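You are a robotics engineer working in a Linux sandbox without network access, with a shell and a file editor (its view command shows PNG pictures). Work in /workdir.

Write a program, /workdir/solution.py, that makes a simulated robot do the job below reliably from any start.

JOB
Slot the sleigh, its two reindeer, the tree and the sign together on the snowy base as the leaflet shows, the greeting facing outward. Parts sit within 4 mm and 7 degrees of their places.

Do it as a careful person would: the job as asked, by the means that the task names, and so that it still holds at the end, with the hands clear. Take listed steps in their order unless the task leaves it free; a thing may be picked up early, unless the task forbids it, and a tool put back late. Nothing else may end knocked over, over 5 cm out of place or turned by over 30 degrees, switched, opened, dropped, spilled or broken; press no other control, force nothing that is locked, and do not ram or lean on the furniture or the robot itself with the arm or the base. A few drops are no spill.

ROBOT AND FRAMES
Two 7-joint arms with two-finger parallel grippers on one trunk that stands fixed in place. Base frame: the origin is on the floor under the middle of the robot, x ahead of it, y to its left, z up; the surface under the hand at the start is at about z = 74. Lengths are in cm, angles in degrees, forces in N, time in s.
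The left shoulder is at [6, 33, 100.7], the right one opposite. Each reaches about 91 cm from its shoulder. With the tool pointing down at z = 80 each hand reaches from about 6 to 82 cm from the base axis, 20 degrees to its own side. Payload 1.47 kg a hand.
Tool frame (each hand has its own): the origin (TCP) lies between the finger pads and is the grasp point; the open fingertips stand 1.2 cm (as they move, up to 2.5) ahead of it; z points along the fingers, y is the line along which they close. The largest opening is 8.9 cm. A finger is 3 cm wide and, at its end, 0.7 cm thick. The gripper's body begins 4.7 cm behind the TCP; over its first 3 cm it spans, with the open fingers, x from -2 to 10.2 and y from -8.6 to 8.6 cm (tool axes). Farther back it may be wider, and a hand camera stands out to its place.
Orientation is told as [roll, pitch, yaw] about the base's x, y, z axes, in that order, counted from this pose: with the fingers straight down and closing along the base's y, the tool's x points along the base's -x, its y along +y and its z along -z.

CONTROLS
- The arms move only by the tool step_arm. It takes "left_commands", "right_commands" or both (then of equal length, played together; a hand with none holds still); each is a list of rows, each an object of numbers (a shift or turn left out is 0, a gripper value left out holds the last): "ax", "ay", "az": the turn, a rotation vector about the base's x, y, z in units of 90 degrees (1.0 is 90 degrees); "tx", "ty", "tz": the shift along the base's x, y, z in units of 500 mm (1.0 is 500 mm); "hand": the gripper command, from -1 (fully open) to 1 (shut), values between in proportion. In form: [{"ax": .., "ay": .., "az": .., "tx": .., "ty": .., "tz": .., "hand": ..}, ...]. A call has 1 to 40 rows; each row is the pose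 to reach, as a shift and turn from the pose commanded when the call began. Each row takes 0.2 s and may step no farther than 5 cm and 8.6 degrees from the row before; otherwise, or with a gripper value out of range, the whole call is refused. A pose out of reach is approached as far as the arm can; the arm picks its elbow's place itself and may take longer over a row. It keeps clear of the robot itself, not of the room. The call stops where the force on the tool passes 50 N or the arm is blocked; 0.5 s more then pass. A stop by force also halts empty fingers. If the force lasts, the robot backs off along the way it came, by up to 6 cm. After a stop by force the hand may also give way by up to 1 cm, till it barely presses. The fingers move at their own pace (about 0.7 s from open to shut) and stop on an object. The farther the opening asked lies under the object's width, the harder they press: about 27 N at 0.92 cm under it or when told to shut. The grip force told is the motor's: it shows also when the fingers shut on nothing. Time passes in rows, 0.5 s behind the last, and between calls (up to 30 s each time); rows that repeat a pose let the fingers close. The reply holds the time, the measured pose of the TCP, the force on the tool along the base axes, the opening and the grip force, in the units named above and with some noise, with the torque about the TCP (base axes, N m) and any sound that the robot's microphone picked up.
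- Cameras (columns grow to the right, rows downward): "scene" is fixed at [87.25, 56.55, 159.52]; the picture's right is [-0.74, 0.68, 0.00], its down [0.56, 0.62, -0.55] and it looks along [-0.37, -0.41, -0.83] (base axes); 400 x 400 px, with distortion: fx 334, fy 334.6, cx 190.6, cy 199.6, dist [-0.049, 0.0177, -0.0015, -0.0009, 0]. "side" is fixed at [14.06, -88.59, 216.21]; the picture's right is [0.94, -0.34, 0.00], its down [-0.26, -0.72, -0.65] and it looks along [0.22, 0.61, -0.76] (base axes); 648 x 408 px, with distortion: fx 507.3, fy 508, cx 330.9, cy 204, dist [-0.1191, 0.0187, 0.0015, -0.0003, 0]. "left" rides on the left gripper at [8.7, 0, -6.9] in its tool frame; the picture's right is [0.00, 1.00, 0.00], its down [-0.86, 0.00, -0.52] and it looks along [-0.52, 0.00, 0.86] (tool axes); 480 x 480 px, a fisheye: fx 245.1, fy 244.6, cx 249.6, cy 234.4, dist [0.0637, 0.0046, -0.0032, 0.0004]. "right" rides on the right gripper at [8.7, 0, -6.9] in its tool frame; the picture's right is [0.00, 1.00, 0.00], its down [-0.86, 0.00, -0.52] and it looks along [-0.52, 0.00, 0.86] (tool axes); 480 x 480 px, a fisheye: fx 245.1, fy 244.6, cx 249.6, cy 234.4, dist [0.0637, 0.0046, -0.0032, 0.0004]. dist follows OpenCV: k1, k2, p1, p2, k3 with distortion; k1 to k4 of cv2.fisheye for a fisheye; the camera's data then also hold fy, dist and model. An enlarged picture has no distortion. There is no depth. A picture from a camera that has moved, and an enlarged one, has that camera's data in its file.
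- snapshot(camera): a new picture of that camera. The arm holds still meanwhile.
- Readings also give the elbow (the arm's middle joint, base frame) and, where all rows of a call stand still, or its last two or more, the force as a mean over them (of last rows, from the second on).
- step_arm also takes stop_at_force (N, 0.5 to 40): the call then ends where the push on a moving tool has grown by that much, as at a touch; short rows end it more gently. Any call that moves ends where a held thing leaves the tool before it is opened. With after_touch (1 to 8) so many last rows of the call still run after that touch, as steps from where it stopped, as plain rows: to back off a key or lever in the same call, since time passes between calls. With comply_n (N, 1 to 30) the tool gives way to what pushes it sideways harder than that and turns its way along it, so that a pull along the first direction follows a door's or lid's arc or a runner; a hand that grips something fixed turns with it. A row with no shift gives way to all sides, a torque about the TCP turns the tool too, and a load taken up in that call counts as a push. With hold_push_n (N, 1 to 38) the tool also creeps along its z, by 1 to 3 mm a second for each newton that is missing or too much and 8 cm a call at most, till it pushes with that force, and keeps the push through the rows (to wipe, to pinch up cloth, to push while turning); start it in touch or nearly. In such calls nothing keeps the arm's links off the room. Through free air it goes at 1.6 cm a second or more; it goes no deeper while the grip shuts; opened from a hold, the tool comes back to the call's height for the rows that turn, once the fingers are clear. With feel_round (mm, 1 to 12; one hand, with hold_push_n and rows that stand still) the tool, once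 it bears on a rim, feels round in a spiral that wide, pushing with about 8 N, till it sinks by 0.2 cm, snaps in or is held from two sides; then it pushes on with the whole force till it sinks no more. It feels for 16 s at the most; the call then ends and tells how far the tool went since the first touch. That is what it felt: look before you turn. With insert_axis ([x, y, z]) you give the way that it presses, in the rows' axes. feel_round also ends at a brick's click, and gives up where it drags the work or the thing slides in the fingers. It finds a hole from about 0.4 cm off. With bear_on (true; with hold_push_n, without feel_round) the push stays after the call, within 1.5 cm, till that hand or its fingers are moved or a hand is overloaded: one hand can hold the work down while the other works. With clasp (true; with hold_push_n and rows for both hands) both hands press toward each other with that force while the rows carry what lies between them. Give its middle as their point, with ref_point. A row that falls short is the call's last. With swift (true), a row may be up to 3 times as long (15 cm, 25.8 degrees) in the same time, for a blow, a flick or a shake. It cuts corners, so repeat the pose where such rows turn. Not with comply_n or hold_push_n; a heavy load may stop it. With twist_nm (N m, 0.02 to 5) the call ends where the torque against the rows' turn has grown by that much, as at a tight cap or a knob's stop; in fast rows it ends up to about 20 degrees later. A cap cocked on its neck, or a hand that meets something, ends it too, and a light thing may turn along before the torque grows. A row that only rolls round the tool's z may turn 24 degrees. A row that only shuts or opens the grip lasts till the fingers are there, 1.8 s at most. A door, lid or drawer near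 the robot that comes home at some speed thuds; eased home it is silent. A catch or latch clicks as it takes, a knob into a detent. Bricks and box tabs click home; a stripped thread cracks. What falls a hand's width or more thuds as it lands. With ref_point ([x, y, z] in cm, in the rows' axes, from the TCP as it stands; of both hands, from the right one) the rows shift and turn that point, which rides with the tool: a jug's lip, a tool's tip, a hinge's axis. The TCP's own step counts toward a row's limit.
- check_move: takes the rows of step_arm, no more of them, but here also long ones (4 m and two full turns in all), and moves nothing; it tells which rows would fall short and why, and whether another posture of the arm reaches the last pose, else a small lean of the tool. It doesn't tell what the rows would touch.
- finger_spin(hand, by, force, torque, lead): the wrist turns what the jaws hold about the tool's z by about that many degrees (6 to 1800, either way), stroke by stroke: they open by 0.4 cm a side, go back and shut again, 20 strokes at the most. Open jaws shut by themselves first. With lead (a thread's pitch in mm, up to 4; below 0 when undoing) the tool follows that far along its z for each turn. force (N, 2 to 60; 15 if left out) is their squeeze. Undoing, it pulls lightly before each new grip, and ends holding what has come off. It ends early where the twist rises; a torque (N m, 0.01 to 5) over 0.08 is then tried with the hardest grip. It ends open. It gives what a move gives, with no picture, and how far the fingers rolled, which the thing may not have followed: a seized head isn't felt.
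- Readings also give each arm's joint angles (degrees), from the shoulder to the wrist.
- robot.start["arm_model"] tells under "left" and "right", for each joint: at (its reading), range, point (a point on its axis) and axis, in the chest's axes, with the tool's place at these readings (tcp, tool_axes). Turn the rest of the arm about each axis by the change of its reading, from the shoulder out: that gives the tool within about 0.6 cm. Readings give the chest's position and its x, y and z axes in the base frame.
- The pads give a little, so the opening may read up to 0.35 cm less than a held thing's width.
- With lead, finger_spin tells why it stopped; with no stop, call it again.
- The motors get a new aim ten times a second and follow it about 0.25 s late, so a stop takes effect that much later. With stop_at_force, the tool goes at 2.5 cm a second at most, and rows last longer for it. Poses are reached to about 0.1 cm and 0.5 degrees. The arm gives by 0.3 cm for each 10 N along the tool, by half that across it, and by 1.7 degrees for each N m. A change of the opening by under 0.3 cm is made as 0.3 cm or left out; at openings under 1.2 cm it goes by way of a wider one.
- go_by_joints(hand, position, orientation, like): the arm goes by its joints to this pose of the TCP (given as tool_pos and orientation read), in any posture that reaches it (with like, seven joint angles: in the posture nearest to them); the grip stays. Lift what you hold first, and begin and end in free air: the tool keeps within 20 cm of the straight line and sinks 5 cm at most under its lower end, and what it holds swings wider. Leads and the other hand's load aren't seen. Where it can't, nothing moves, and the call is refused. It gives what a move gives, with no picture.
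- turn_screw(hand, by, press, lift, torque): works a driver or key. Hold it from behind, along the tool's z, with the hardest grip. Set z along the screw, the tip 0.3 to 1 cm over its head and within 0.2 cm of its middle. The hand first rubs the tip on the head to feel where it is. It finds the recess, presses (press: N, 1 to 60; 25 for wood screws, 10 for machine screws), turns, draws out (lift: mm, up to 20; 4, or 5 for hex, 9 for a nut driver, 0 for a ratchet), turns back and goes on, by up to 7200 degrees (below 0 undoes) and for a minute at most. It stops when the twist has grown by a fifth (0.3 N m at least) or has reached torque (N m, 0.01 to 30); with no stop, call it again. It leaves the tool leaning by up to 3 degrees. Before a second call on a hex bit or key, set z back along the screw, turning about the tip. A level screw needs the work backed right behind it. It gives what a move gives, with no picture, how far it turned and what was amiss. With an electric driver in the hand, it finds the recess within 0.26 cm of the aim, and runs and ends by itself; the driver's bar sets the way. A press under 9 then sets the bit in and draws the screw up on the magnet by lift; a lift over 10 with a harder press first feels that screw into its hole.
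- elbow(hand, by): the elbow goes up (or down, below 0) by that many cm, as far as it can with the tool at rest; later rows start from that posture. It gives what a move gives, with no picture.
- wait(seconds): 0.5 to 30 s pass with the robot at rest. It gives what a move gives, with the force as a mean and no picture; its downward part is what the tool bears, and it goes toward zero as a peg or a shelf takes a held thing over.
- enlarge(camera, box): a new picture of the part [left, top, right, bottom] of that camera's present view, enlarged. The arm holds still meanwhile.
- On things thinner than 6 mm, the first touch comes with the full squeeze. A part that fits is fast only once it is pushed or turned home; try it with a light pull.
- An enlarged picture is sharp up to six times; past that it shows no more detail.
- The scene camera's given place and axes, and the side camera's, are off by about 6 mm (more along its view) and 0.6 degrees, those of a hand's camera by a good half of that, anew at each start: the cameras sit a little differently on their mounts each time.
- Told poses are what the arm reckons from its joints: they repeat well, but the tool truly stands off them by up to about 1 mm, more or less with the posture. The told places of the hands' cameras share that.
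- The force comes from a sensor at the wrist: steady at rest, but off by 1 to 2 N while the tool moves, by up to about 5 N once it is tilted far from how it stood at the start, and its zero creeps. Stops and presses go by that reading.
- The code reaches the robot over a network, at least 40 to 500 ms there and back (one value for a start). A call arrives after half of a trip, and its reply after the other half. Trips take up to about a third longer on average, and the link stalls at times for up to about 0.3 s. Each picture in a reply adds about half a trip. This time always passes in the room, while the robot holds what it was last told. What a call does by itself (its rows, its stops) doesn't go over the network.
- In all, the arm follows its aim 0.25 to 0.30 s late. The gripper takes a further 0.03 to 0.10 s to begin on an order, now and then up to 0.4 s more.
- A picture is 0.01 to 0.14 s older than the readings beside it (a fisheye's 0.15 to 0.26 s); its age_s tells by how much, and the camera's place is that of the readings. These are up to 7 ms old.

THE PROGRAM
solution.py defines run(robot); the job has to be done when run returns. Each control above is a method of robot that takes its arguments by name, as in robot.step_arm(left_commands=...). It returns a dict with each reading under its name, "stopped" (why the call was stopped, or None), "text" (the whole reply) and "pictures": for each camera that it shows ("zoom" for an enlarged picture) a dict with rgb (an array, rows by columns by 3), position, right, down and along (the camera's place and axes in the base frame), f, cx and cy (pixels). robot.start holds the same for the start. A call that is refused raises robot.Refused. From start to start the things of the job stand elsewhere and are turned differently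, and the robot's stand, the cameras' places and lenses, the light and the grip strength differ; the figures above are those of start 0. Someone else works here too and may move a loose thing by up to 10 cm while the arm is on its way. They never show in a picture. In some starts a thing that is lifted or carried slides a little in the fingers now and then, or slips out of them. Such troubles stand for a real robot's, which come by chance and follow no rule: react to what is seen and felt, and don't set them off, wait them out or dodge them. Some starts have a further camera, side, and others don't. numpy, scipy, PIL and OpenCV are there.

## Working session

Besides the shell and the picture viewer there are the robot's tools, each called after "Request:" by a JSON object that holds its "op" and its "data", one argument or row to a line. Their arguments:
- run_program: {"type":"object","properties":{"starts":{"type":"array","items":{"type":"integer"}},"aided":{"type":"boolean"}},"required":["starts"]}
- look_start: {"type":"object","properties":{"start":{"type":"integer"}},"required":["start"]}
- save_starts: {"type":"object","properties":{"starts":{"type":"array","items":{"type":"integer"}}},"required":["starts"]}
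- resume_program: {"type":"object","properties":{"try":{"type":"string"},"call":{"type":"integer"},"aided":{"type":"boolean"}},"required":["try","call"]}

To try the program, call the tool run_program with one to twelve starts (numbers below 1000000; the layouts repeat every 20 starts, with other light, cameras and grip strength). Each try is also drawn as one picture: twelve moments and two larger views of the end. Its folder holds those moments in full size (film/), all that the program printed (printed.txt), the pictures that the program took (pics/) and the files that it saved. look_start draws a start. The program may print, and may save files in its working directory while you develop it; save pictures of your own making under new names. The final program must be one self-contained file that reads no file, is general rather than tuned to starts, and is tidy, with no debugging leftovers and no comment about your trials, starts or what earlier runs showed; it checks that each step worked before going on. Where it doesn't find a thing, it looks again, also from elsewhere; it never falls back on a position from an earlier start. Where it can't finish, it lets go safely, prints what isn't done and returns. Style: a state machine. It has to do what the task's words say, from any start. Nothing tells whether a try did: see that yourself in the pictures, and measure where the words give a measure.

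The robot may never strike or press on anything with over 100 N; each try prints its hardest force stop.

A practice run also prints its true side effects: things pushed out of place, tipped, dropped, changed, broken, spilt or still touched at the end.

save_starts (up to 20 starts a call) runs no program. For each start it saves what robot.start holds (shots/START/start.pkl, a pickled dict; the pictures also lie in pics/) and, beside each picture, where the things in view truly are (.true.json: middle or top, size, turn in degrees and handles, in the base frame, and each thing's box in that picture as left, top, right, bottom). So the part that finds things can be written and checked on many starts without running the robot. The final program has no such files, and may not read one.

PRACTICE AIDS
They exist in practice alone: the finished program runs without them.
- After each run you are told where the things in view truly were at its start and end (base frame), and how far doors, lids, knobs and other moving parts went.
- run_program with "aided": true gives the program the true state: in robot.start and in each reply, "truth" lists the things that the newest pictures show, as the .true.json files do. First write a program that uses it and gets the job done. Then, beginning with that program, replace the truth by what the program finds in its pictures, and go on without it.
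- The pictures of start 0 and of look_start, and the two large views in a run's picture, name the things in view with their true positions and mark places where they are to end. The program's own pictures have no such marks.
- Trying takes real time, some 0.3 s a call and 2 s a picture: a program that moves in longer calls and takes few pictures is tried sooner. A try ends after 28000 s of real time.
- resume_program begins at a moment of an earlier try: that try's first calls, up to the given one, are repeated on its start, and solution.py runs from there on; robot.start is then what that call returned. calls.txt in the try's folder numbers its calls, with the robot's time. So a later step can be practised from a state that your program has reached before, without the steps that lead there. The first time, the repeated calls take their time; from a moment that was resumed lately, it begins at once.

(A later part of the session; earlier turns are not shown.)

```bash
cd /workdir; wc -l src/*; cat src/f_job.py | sed -n 1,420p
```

```text
   432 src/a_model.py
   478 src/b_vision.py
   351 src/c_arm.py
   474 src/d_plan.py
   274 src/e_find.py
   618 src/f_job.py
  2627 total
# ------------------------------------------------------------------ the job

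PATIENCE, RECOVERIES, FAILURES = 20, 7, 3
HOME_GAP = 0.08


def descent(T, height, aside=(0, 0), fade=1., gentle=()):
    """Rows down to T from this height; they are short near the gentle heights, where a touch may come.

    They keep to one side of T by the given shift, which fades out below the given height.
    """
    poses = []
    while True:
        poses.append(flat(*np.multiply(aside, np.clip(height / fade, 0, 1)), height) @ T)
        if height <= 0:
            return poses[:1] + poses + [T, T]
        height = max(height - (.15 if any(-.3 < height - h < .45 for h in gentle) else .4), 0)


def beside(arm, T, distance):
    """The pose shifted along its closing line, toward the shoulder."""
    return shifted(T, T[:3, 1] * distance * np.sign(T[:3, 1] @ (arm.shoulder - T[:3, 3])))


def backed_off(T, distance):
    return T @ flat(0, 0, -distance)


def lower_onto(arm, T, top):
    """Goes over T and comes down on it, gently from where the fingertips pass this height, unless that is blocked."""
    height, way = max(top + arm.hang([T]) + 1 - T[2, 3], 1), way_out(T)
    above = shifted(T, way * height / way[2])
    over = at_height(above, max(arm.pose[2, 3], above[2, 3]))
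    arm.must(arm.go(arm.line(arm.pose, over) + arm.line(over, above, pace=2.5)))
    while True:
        poses = descent(T, height, way[:2] * height / way[2], height)
        stopped = arm.follow([arm.leaned(P, min(arm.slack(T) - .1, 1)) for P in poses], stop_at_force=5)
        left = arm.pose[2, 3] - T[2, 3]
        if left < (.15 if stopped else .4):
            return
        if left > height - .4:
            raise Trouble(stopped or 'the ' + arm.side + ' arm fell short')
        height = left


def touch_down(arm, T):
    """Goes on down from T until the fingertips touch."""
    arm.follow([raised(T, -depth) for depth in np.linspace(.05, .6, 12)], stop_at_force=2.5)


def withdraw(arm, opening):
    """Opens the fingers, draws them off, and steps aside for a look."""
    arm.held = None
    arm.grip(opening)
    start = arm.aim
    way = way_out(start)
    up = shifted(start, way * max(arm.clear_height(start) - start[2, 3], 2) / way[2])
    arm.must(arm.follow(arm.line(start, up, pace=2) + arm.line(up, at_height(beside(arm, up, 7), up[2, 3]))))


def set_free(arm):
    """Takes an empty hand that is down among things up out of them."""
    if arm.held is None and arm.pose[2, 3] < arm.clear_height(arm.pose) - 1:
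        withdraw(arm, min(arm.rounded_width + 1.5, FULL_OPENING))


def closes_on(arm, width):
    """Closes the fingers firmly on this width. Returns whether they stopped on something there."""
    arm.grip(max(width - 1.1, 0))
    return abs(arm.width - width + .05) < .13 if width == PLY else abs(arm.width - width + .15) < .5


def take_hold(rig, arm, slab, grasp):
    """Closes the fingers on the base's part or the rack's rails. Returns False if the slab is no longer there."""
    T = slab.pose @ grasp
    arm.other.park()
    arm.travel(at_height(beside(arm, T, 4.5), arm.clear_height(T)), opening_for(handle_width(slab)))
    if not sight(rig, arm, slab, apply(slab.pose, grasp[:3, 3] * [1, 1, 0])):
        find_again(rig, arm, slab)
        return False
    top = near(rig.obstacles(), T[:3, 3], 3)[:, 2].max(initial=slab.pose[2, 3] + RAIL_HEIGHT)
    lower_onto(arm, slab.pose @ grasp, top)
    if not closes_on(arm, handle_width(slab)):
        raise Trouble('the fingers found no hold on the ' + slab.name)
    return True


def drag(arm, slab, target):
    """Slides the base or a rack, which the hand holds, over the table to the target."""
    start, grasp = slab.pose, inv(slab.pose) @ arm.aim
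    shift, turn = difference(target, start)
    path = between(start, target, int(np.linalg.norm(shift) / .45 + abs(turn[2]) / 1.5) + 2)
    try:
        arm.follow([T @ grasp for T in path + path[-1:]], stop_at_force=20)
    finally:
        moved = arm.pose @ inv(grasp)
        slab.local = flat(*moved[:2, 3], start[2, 3], yaw_of(moved))
        slab.drawn += start[0, 3] - moved[0, 3]


def shift_rack(rig, rack, distance):
    """Slides a rack away from the robot by this distance, and finds where it then stands."""
    arm, _, grasp = plan_slide(rig, rack, flat(distance, 0) @ rack.pose)
    if take_hold(rig, arm, rack, grasp):
        drag(arm, rack, flat(distance, 0) @ rack.pose)
        withdraw(arm, opening_for(handle_width(rack)))
        if not sight(rig, arm, rack, apply(rack.pose, grasp[:3, 3] * [1, 1, 0])):
            find_again(rig, arm, rack)


class Job:
    """The state machine. Each state is a method that returns the next state, or None at the end."""

    def __init__(self, robot):
        self.rig = Rig(robot)
        self.todo, self.failed, self.aside = list(self.rig.parts), [], []
        self.uncalibrated = list(self.rig.arms.values())
        self.visits = collections.Counter()
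        self.part = self.plan = self.meeting = None
        self.sighted = set()
        self.lean, self.catches, self.inspections = (0, 0), 0, 0

    def run(self):
        state = self.stretch
        while state is not None:
            self.visits[state, self.part] += 1
            patient = self.tries(state) <= (RECOVERIES if state == self.recover else PATIENCE)
            try:
                state = state() if patient else self.give_up()
            except Dropped as trouble:
                print('Trouble:', trouble)
                state = self.choose
            except Exception as trouble:
                print('Trouble:', trouble)
                state = self.recover
        left = self.failed + self.todo
        print('Not done: ' + ', '.join(part.name for part in left) if left else 'All parts are in place.')

    @property
    def arm(self):
        return self.plan.arm

    @property
    def holder(self):
        return next((arm for arm in self.rig.arms.values() if arm.held is not None), None)

    @property
    def seated(self):
        """The tool's pose when the held part is home."""
        return self.rig.base.pose @ self.plan.goal @ inv(self.part.local)

    def tries(self, state):
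        return self.visits[state, self.part]

    def places(self):
        """The points over the base that are still to be reached, each with its arm; the next one comes first."""
        arms = {part: self.rig.arms[part.rack.side] for part in [self.part] + self.todo}
        arms[self.part] = self.arm.other if self.plan.goal is None else self.arm
        return [(arm, apply(part.goal, part.top) + (part.travel + 1) * UP) for part, arm in arms.items()]

    def base_is_far(self):
        """Whether sliding the base helps: for all places once it has a first part to hold it by, later at need."""
        base, places, plan = self.rig.base, self.places(), self.plan
        mounted = len(self.rig.parts) - len(self.todo + self.failed)
        if mounted == 0 or self.aside or self.tries(self.draw_base) >= 3:
            return False
        if mounted > 1 and plan.goal is not None:
            if plan.arm.slack(raised(base.pose @ plan.goal @ plan.grasp, self.part.travel + 1)) > 1:
                return False
        urgent = places if mounted == 1 else places[:1]
        excess = overreach(base.pose, urgent)
        return excess > 1 and overreach(base_target(self.rig, places), urgent) + 1 < excess

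    def rack_excess(self):
        """By how much the rack that bears the next part stands too far off."""
        part, rack = self.part, self.part.parent
        if rack not in self.rig.racks.values() or self.tries(self.draw_rack) > 3:
            return 0
        point = apply(part.local, part.top - 2 * UP) if part.shelved else apply(part.local, part.middle) + 2 * UP
        return overreach(rack.pose, [(self.rig.arms[rack.side], point)])

    def redo(self, parts):
        """Puts parts that have left their places back at the head of the list."""
        self.todo = [part for part in parts if part not in self.todo] + self.todo

    def post_watcher(self, swing=0):
        seated = self.rig.base.pose @ self.plan.goal @ self.plan.grasp @ flat(0, 0, 0, swing)
        watch(self.arm.other, seated[:3, 3], seated[:3, 1])

    # -- getting ready

    def stretch(self):
        """Brings both arms into an easy posture."""
        for arm in self.rig.arms.values():
            arm.unwind()
        return self.choose

    def choose(self):
        """Decides what comes next; parts are taken in the leaflet's order."""
        if any(slab.local is None for slab in self.rig.slabs):
            return self.survey
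        if self.uncalibrated:
            return self.calibrate
        ready = self.aside or [part for part in self.todo if not set(part.mates) & set(self.todo + self.failed)]
        if not ready:
            self.part = None
            return self.inspect if self.inspections < 3 else self.restore
        self.part = part = ready[0]
        if not part.shelved and part not in self.sighted:
            return self.seek
        if self.rack_excess() > .5:
            return self.draw_rack
        self.plan = plan_direct(self.rig, part) or plan_relay(self.rig, part)
        if self.plan is None or len(part.missed) > 2 + 2 * self.tries(self.tow):
            return self.tow
        return self.draw_base if self.base_is_far() else self.approach

    def survey(self):
        """Finds the base and both racks, and the table's near edge."""
        rig, views = self.rig, []
        for lookout in LOOKOUTS:
            for arm in rig.arms.values():
                arm.travel(arm.on_own_side(*lookout))
            views += [arm.snapshot() for arm in rig.arms.values()]
            missing = [slab for slab in rig.slabs if slab.local is None and not search(rig, slab, views[-2:])]
            if not missing:
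                rig.edge = table_edge(TableMap(views, TABLE_Z, xs=(10, 45))) or rig.edge
                rig.far = rig.base.far_end
                return self.choose
        raise Trouble('the ' + missing[0].name + ' is not to be seen')

    def calibrate(self):
        """Finds how one hand's camera sits on its mount."""
        arm = self.uncalibrated[-1]
        if calibrate(self.rig, arm):
            self.uncalibrated.pop()
        else:
            find_again(self.rig, arm, self.rig.base)
        return self.choose

    def draw_base(self):
        """Slides the base to where the arms reach the places on it, by a part that is then checked like a new one."""
        rig, base = self.rig, self.rig.base
        target, self.sighted = base_target(rig, self.places()), set()
        arm, part, grasp = plan_slide(rig, base, target)
        if not take_hold(rig, arm, base, grasp):
            return self.choose
        self.part, self.plan = part, Plan(arm, PLY, inv(part.local) @ grasp, part.goal)
        self.todo.insert(0, part)
        self.lean, self.catches = (0, 0), 0
        arm.take(part, self.plan.grasp)
        drag(arm, base, target)
        self.post_watcher()
        return self.gauge if sight(rig, arm, base, apply(base.pose, part.goal[:3, 3])) else self.lift

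    def draw_rack(self):
        """Slides a rack nearer until the arm reaches the next part."""
        self.sighted = set()
        shift_rack(self.rig, self.part.parent, -self.rack_excess() - .5)
        return self.choose

    # -- slotting one part in

    def approach(self):
        """Goes over the part and finds just where it stands in its rack."""
        rig, arm, part = self.rig, self.arm, self.part
        pick = part.pose @ self.plan.grasp
        arm.travel(at_height(beside(arm, pick, 4.5), arm.clear_height(pick)), opening_for(self.plan.width))
        if not part.shelved:
            return self.grip
        if self.plan.goal is not None:
            self.post_watcher()
        view = sight(rig, arm, part.rack, part.centre)
        if view is None:
            find_again(rig, arm, part.rack)
            return self.choose
        if fit([view], [part], rig.scene, slider(part, (0, 1)), (.5, .1), (1.5, 0)).share() > .55:
            return self.grip
        part.lose()
        return self.choose

    def grip(self):
        """Takes the part and lifts it off."""
        rig, arm, part, self.sighted = self.rig, self.arm, self.part, set()
        pick, shelved, part.shelved = part.pose @ self.plan.grasp, part.shelved, False
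        around = apply(part.pose, part.rim) if shelved else near(rig.obstacles(), pick[:3, 3], 12)
        part.missed.append(self.plan.grasp)
        lower_onto(arm, pick, around[:, 2].max())
        if self.plan.width != PLY and headroom(rig, pick, self.plan.width) < .1:
            touch_down(arm, pick)
        if not closes_on(arm, self.plan.width):
            raise Trouble('the fingers did not close on the ' + part.name)
        slotted = part.is_slotted(rig.base)
        arm.take(part, self.plan.grasp)
        if slotted and self.plan.goal is not None and part not in self.aside:
            self.plan = self.plan._replace(goal=min(part.goals, key=lambda goal: abs(rig.base.pose @ goal - part.pose).sum()))
            self.post_watcher()
            return self.insert
        aside = 0 * UP if shelved or slotted else way_clear(rig, part, pick, self.plan.width)
        if aside.any():
            arm.must(arm.follow(arm.line(raised(pick, .25), shifted(raised(pick, .25), aside), pace=.4)))
        arm.must(arm.move(shifted(pick, aside + (1.5 + slotted * part.travel) * way_out(pick)), pace=.5))
        if self.plan.width == PLY:
            part.missed.pop()
        return self.carry

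    def carry(self):
        """Brings the part over its place; finds just where that is, and how the part sits between the pads."""
        rig, arm, part = self.rig, self.arm, self.part
        if part in self.aside:
            return self.put_down
        if self.plan.goal is None:
            return self.meet
        T = self.seated
        if arm.slack(raised(T, part.travel)) < -2:
            return self.put_down
        arm.travel(at_height(T, max(arm.clear_height(T), T[2, 3] + part.travel + 2)))
        self.post_watcher()
        if not sight(rig, arm, rig.base, apply(rig.base.pose, self.plan.goal[:3, 3])):
            find_again(rig, arm, rig.base)
            return self.carry
        view = side_view(rig, arm.other, part.centre - 4 * UP, 190)
        if view is not None:
            fit_slip(rig, arm, view)
        if not can_place(rig, part, self.plan.width, inv(part.local), self.plan.goal, 0):
            self.plan = self.plan._replace(goal=None)
            return self.meet
        return self.read if part.name == 'sign' else self.aim

    def read(self):
        """Looks whether the greeting on the held sign faces outward, and has it turned round if not."""
        rig, arm, sign = self.rig, self.arm, self.part
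        for swing in (0, 35, -35):
            self.post_watcher(swing)
            view = side_view(rig, arm.other, sign.centre - 3 * UP)
            facing = greeting_side(rig, view, sign) if view is not None and fit_slip(rig, arm, view) is not None else 0
            if facing:
                break
        if facing >= 0:
            self.post_watcher()
            return self.aim
        sign.local = sign.local @ flat(0, 0, 0, 180)
        if abs(arm.roll_at(self.seated)) > 155:
            self.plan = self.plan._replace(goal=None)
        return self.carry

    def aim(self):
        """Lowers the part to just above its slots and looks once more, also at how its mates lean."""
        rig, arm, part, goal = self.rig, self.arm, self.part, self.plan.goal
        hover = raised(self.seated, part.travel + 1)
        arm.must(arm.follow(arm.line(arm.pose, hover, pace=2) + [hover]))
        focus = apply(rig.base.pose, goal[:3, 3])
        view = arm.look(focus)
        if not refit(rig, rig.base, [view], focus) and self.tries(self.aim) % 3:
            return self.carry
        side, leans = side_view(rig, arm.other, part.centre), []
        if side is not None:
            fit_slip(rig, arm, side)
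        axes, priors = ((0, 1, 5), (.15, .15, 2)) if part.name == 'seat' else ((1, 3, 5), (.1, .3, .3))
        fit([view], [part], rig.scene, slider(part, axes, part.middle), priors)
        for mate in part.mates:
            mate.local, joint = mate.goal, raised(goal, part.depth)[:3, 3]
            match = fit([view] + [side] * (side is not None), [mate], rig.scene, slider(mate, (0, 3), (0, 0, .45)),
                        (.1 if mate.mates else .02, 1.5), (0, 2.5))
            leans.append(apply(mate.local @ inv(mate.goal), joint) - joint)
            mate.local = mate.goal
            if match.count() > 60 and match.share() < .25:
                mate.lose()
                self.redo([mate])
                return self.put_down
        self.lean, self.catches = (rig.base.pose[:3, :3] @ np.mean(leans or [0 * UP], 0))[:2], 0
        return self.insert

    def insert(self):
        """Slides the part down until it is home or catches."""
        T, part = raised(self.seated, HOME_GAP), self.part
        way = descent(T, self.arm.pose[2, 3] - T[2, 3], self.lean, part.depth, (part.travel + .1, part.depth + .1, .1))
        self.arm.follow(way, stop_at_force=6)
        return self.gauge

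    def gauge(self):
        """Looks from the side whether the part is home, or has given way between the pads."""
        view = side_view(self.rig, self.arm.other, self.part.centre)
        slip = fit_slip(self.rig, self.arm, view) if view is not None else None
        shift, angle = self.part.misfit(self.rig.base)
        if abs(shift[:2]).max() > .7:
            return self.lift
        if shift[2] < .25 and angle < 3:
            return self.release
        return self.insert if slip is not None and slip > .25 else self.feel

    def feel(self):
        """Feels round for the slot where the part has caught; where that does not help, it aims anew."""
        arm, base, start = self.arm, self.rig.base, self.arm.pose
        self.catches += 1
        if self.catches > 3:
            return self.lift
        arm.step([{}] * 2, hold_push_n=9, feel_round=3 if self.catches < 3 else 5, insert_axis=[0, 0, -1])
        shift = (arm.pose - start)[:3, 3]
        if shift[2] < -.2:
            base.local = flat(*shift[:2]) @ base.local
        return self.insert

    def lift(self):
        """Draws a part that will not go home out again, to aim anew or, after that, to take it afresh."""
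        arm = self.arm
        height = self.seated[2, 3] + self.part.travel + 2
        arm.must(arm.move(at_height(arm.aim, max(height, arm.aim[2, 3])), pace=.6))
        return self.carry if self.tries(self.lift) % 3 else self.put_down

    def release(self):
        """Lets go and draws the hand clear."""
        self.part.goal, self.part.missed = self.plan.goal, []
        self.part.attach(self.rig.base, self.part.goal)
        withdraw(self.arm, opening_for(self.plan.width))
        return self.check

    def check(self):
        """Looks from above and from the side whether the part sits in its place."""
        rig, part = self.rig, self.part
```

```bash
cd /workdir; sed -n 420,620p src/f_job.py
```

```text
        rig, part = self.rig, self.part
        views = [sight(rig, self.arm, rig.base, part.centre), side_view(rig, self.arm.other, part.centre)]
        views = [view for view in views if view is not None]
        if sits_right(rig, part, views):
            self.todo.remove(part)
        self.redo(knocked_off(rig, views))
        return self.choose

    # -- passing a part from hand to hand

    def meet(self):
        """Brings the held part to where the other hand can take it by a grasp that fits."""
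        rig, giver, part = self.rig, self.arm, self.part
        giver.other.park()
        giver.travel(at_height(giver.pose, giver.clear_height(giver.pose)))
        fit_load(rig, giver, [giver.look(part.centre, 380)])
        meeting = plan_meeting(rig, giver, part, inv(part.local), self.plan.width)
        if meeting is None:
            return self.put_down
        _, self.meeting, T = meeting
        giver.travel(T @ inv(part.local))
        lookout = beside(giver.other, backed_off(T @ self.meeting.grasp, 13), 12 if self.plan.width == PLY else 0)
        giver.other.travel(lookout, opening_for(self.meeting.width) + .8)
        return self.hand_over

    def hand_over(self):
        """The other hand looks, closes in and takes the part; then the first lets go."""
        rig, giver, part, plan = self.rig, self.arm, self.part, self.meeting
        taker, pinched = plan.arm, self.plan.width == PLY
        views = [giver.look(part.centre, 380), taker.look(part.centre, 260)]
        if not (fit_load(rig, giver, views) or pinched):
            return self.back_away
        ways = [backed_off(part.pose @ plan.grasp, distance) for distance in (12, 7)]
        taker.must(taker.follow(taker.line(taker.pose, ways[0], pace=2) + taker.line(*ways, pace=2) + ways[1:]))
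        known = fit_load(rig, giver, views + [taker.look(part.centre, 260)]) or pinched
        if not (known and hands_clear(inv(part.local), self.plan.width, plan.grasp, plan.width, .1)):
            return self.back_away
        T = part.pose @ plan.grasp
        way = [backed_off(T, distance) for distance in np.r_[7, np.linspace(7, 0, 15), 0]]
        if taker.follow(way, stop_at_force=4):
            return self.back_away
        giver.held = None
        if not closes_on(taker, plan.width):
            giver.held = part
            return self.back_away
        opening, self.plan = opening_for(self.plan.width), plan
        taker.take(part, plan.grasp)
        giver.grip(opening)
        giver.must(giver.move(backed_off(giver.aim, 12), pace=1.5))
        giver.park()
        return self.carry

    def back_away(self):
        """Takes the other hand off a part that it could not take."""
        taker = self.arm.other
        taker.grip(opening_for(self.meeting.width) + .8)
        taker.must(taker.move(backed_off(self.part.pose @ self.meeting.grasp, 15), pace=1.5))
        return self.meet if self.tries(self.back_away) % 2 else self.put_down

    # -- when something has gone wrong

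    def recover(self):
        """Frees the hands and brings them into an easy posture; a held part stays held."""
        for arm in sorted(self.rig.arms.values(), key=lambda arm: arm.held is not None):
            set_free(arm)
            arm.unwind()
        if self.holder is None:
            return self.choose
        return self.carry if self.holder.held in self.todo else self.put_down

    def seek(self):
        """Looks for a part that is not where it ought to be: where it last was, then farther and farther off."""
        rig, part = self.rig, self.part
        part.lose()
        last = apply(part.last_pose, part.middle)
        spots = [last] + [last + [x, y, 0] for x, y in ((-13, 0), (0, 13), (0, -13), (9, 0))]
        for spot in spots + sorted((slab.pose[:3, 3] for slab in rig.slabs), key=lambda spot: np.linalg.norm(spot - last)):
            views = look_round(rig, spot)
            self.redo(knocked_off(rig, views, self.sighted))
            for lost in sorted(self.todo, key=lambda other: other is not part):
                if lost.local is None:
                    locate(rig, lost, views, spot)
            if part.local is not None:
                if part.is_home(rig.base) and part not in self.aside:
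                    part.attach(rig.base, part.goal)
                    self.todo.remove(part)
                if np.linalg.norm((part.centre - spot)[:2]) < 10 or np.linalg.norm(part.centre - last) < 1:
                    self.sighted.add(part)
                return self.choose
        return self.give_up

    def tow(self):
        """Draws a part that no hand can take, under the shut fingertips, to where there is more room."""
        rig, part, self.sighted = self.rig, self.part, set()
        loose = not part.shelved and not part.is_slotted(rig.base)
        plan = plan_tow(rig, part) if loose and self.tries(self.tow) % 4 else None
        if plan is None:
            return self.make_room if part.parent is rig.base or self.tries(self.postpone) else self.postpone
        arm, T, shift = plan
        arm.other.park()
        arm.travel(at_height(T, arm.clear_height(T)), 0)
        lower_onto(arm, T, near(rig.obstacles(), T[:3, 3], 12)[:, 2].max())
        touch_down(arm, arm.pose)
        stages = int(np.linalg.norm(shift) / 2) + 1
        for stage in range(stages):
            start = arm.pose
            way = [start] * (1 if stage else 6) + arm.line(start, shifted(start, shift / stages), pace=.4)
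            if arm.follow(way, hold_push_n=6, stop_at_force=18) or headroom(rig, arm.pose, 0) < PLY / 3:
                break
        part.attach(None, shifted(part.pose, (arm.pose - T)[:3, 3] * [1, 1, 0]))
        arm.must(arm.move(raised(arm.pose, 1.5), pace=1))
        return self.choose

    def make_room(self):
        """Has the parts that hem this one in laid aside, and then the part itself."""
        stack = in_the_way(self.rig, self.part) if len(self.aside) < 2 and self.tries(self.make_room) < 4 else []
        if not stack:
            return self.postpone
        self.redo(stack[::-1])
        self.aside = stack + [self.part]
        return self.choose

    def postpone(self):
        """Leaves a part that no hand can get at until the others are out of the racks."""
        self.aside = []
        if self.tries(self.postpone) > 2:
            return self.give_up
        self.todo.remove(self.part)
        self.todo.append(self.part)
        return self.choose

    def put_down(self):
        """Lays the held part on a free spot of the table."""
        rig, arm = self.rig, self.holder
        part, spot = arm.held, free_spot(rig, arm)
        arm.other.park()
        T = tool_at(spot, yaw_and_tilt(arm.pose)[0])
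        T = raised(T, arm.hang([T]) - .5)
        arm.travel(raised(T, 4))
        arm.follow(descent(T, 4), stop_at_force=3)
        part.attach(None)
        self.aside = [other for other in self.aside if other is not part]
        withdraw(arm, opening_for(min(arm.width, 7.8)))
        return self.choose

    def give_up(self):
        """Leaves the present part undone and goes on with the others, or ends."""
        self.aside = []
        if self.part in self.todo:
            self.todo.remove(self.part)
            self.failed.append(self.part)
            self.visits.clear()
            if len(self.failed) < FAILURES:
                return self.recover
        return None if self.tries(self.finish) > 1 else self.finish

    # -- ending

    def inspect(self):
        """Looks the whole scene over from both sides; parts that are off go back on the list."""
        rig, views = self.rig, []
        for arm in rig.arms.values():
            for end in (-9, 9):
                focus = apply(rig.base.pose, (end, 0, 3))
                hover_over(arm, focus, 90 * np.sign(end), 34, 25)
                if not views and not sight(rig, arm, rig.base, focus):
                    find_again(rig, arm, rig.base)
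                    return self.inspect
                views.append(side_view(rig, arm, focus, 260))
            arm.park()
        views = [view for view in views if view is not None]
        off = [part for part in rig.parts if part not in self.todo + self.failed and not sits_right(rig, part, views, True)]
        self.redo(off)
        self.inspections += 1 if off else 3
        return self.choose

    def restore(self):
        """Slides the racks back to where they stood."""
        for rack in self.rig.racks.values():
            if rack.drawn > 2:
                shift_rack(self.rig, rack, rack.drawn)
                return self.restore
        return self.finish

    def finish(self):
        """Lets go of whatever is held and parks the arms."""
        self.part = None
        self.failed, self.todo = self.failed + self.todo, []
        for arm in self.rig.arms.values():
            set_free(arm)
        if self.holder is not None:
            self.put_down()
        for arm in self.rig.arms.values():
            arm.park()
        return None


def run(robot):
    Job(robot).run()
```

```bash
cd /workdir; grep -n "^[^ ]" runs/031_start312/log.txt | head -5; grep -n "inspect" runs/031_start312/log.txt | cut -c1-200; head -c 1500 runs/031_start312/log.txt; cat runs/031_start312/printed.txt | cut -c1-300 | tail -40
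```

```text
798:1004.8    left 32 {'stop_at_force': 6} [45.28 -3.69 86.06] tilt 0 j [  14   23   32  110  -14   52 -108] r-118 w 0.3 F [ 0.1 -0.1  0.2] err [0.3 0.1 0.4] [ 0.2 -0.2  0.2] 
799:1004.8 GAUGE ('tall tree', 16) #435
800:1004.8    fit side_view [166] base x [-0.09  0.02 -0.    0.13  0.    0.11] sp [0.05 0.07 0.06 0.07 0.04 0.07] share 0.94 386 sup [0.95 0.91 0.96 0.91 0.95 0.95]
801:1004.8    fit fit_slip [166] tall tree x [-0.03 -0.02  0.09] sp [0.01 0.01 0.16] share 0.96 248 sup [0.94 0.96 0.97]
802:1004.8 RELEASE ('tall tree', 16) #436
   0.0 STRETCH None #0
   5.0    left go_by_joints  [ 33.97  49.99 101.03] tilt 0 j [-28 -30  -3 137  -2  72  60] r58 w 8.88 F [0.2 0.  0.2]  
  10.0    right go_by_joints  [ 33.97 -49.98 101.02] tilt 0 j [-30 -30  -1 137   0  72  59] r58 w 8.88 F [0.  0.2 0. ]  
  10.0 CHOOSE None #2
  10.0 SURVEY None #2
  12.5    left 9  [ 52.07  39.92 105.92] tilt 0 j [-20  -3  11 105   0  78  81] r81 w 8.88 F [ 0.2 -0.1 -0.3]  
  15.0    right 9  [ 52.07 -39.99 105.99] tilt 0 j [-22  -3  13 105   1  78  81] r81 w 8.88 F [-0.3  0.   0. ]  
  15.0    fit search [1] base x [ 0.1   0.03 -0.42] sp [0.02 0.01 0.08] share 0.99 640 sup [1. 1. 1.]
  15.0    fit search [1] base x [ 0.15 -0.01 -0.39] sp [0.06 0.02 0.11] share 0.61 477 sup [0.31 0.7  0.63]
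  15.0    fit search [1] base x [-0.12 -0.02 -0.42] sp [0.03 0.02 0.09] share 0.46 558 sup [0.55 0.47 0.65]
  15.0    fit search [1] base x [-0.3   0.06 -0.4 ] sp [0.05 0.02 0.11] share 0.34 640 sup [0.24 0.42 0.4 ]
  15.0    fit search [1] left rack x [0.14 0.19 1.3 ] sp [0.02 0.01 0.07] share 0.89 941 sup [0.94 0.87 0.92]
  15.0    fit search [1] left rack x [-0.05 -0.13  1.07] sp [0.04 0.01 0.13] share 0.40 671 sup [0.27 0.37 0.36]
  15.0    fit search [1] left rack x [-0.61 -0.46  1.41] sp [0.04 0.03 0.18] share 0.09 850 sup [0.11 0.08 0.08]
  15.0    fit search [1] left rack x [-1.12 -0.69 -1.65] sp [0.04 0.03 0.18] share 0.09 736 sup [0.19 0.06 0.1 ]
  15.0    fit search [1] left rack x [-0.07 -0.61  0.94] sp [0.04 0.03 0.2 ] share 0.10 843 Not done: seat
```

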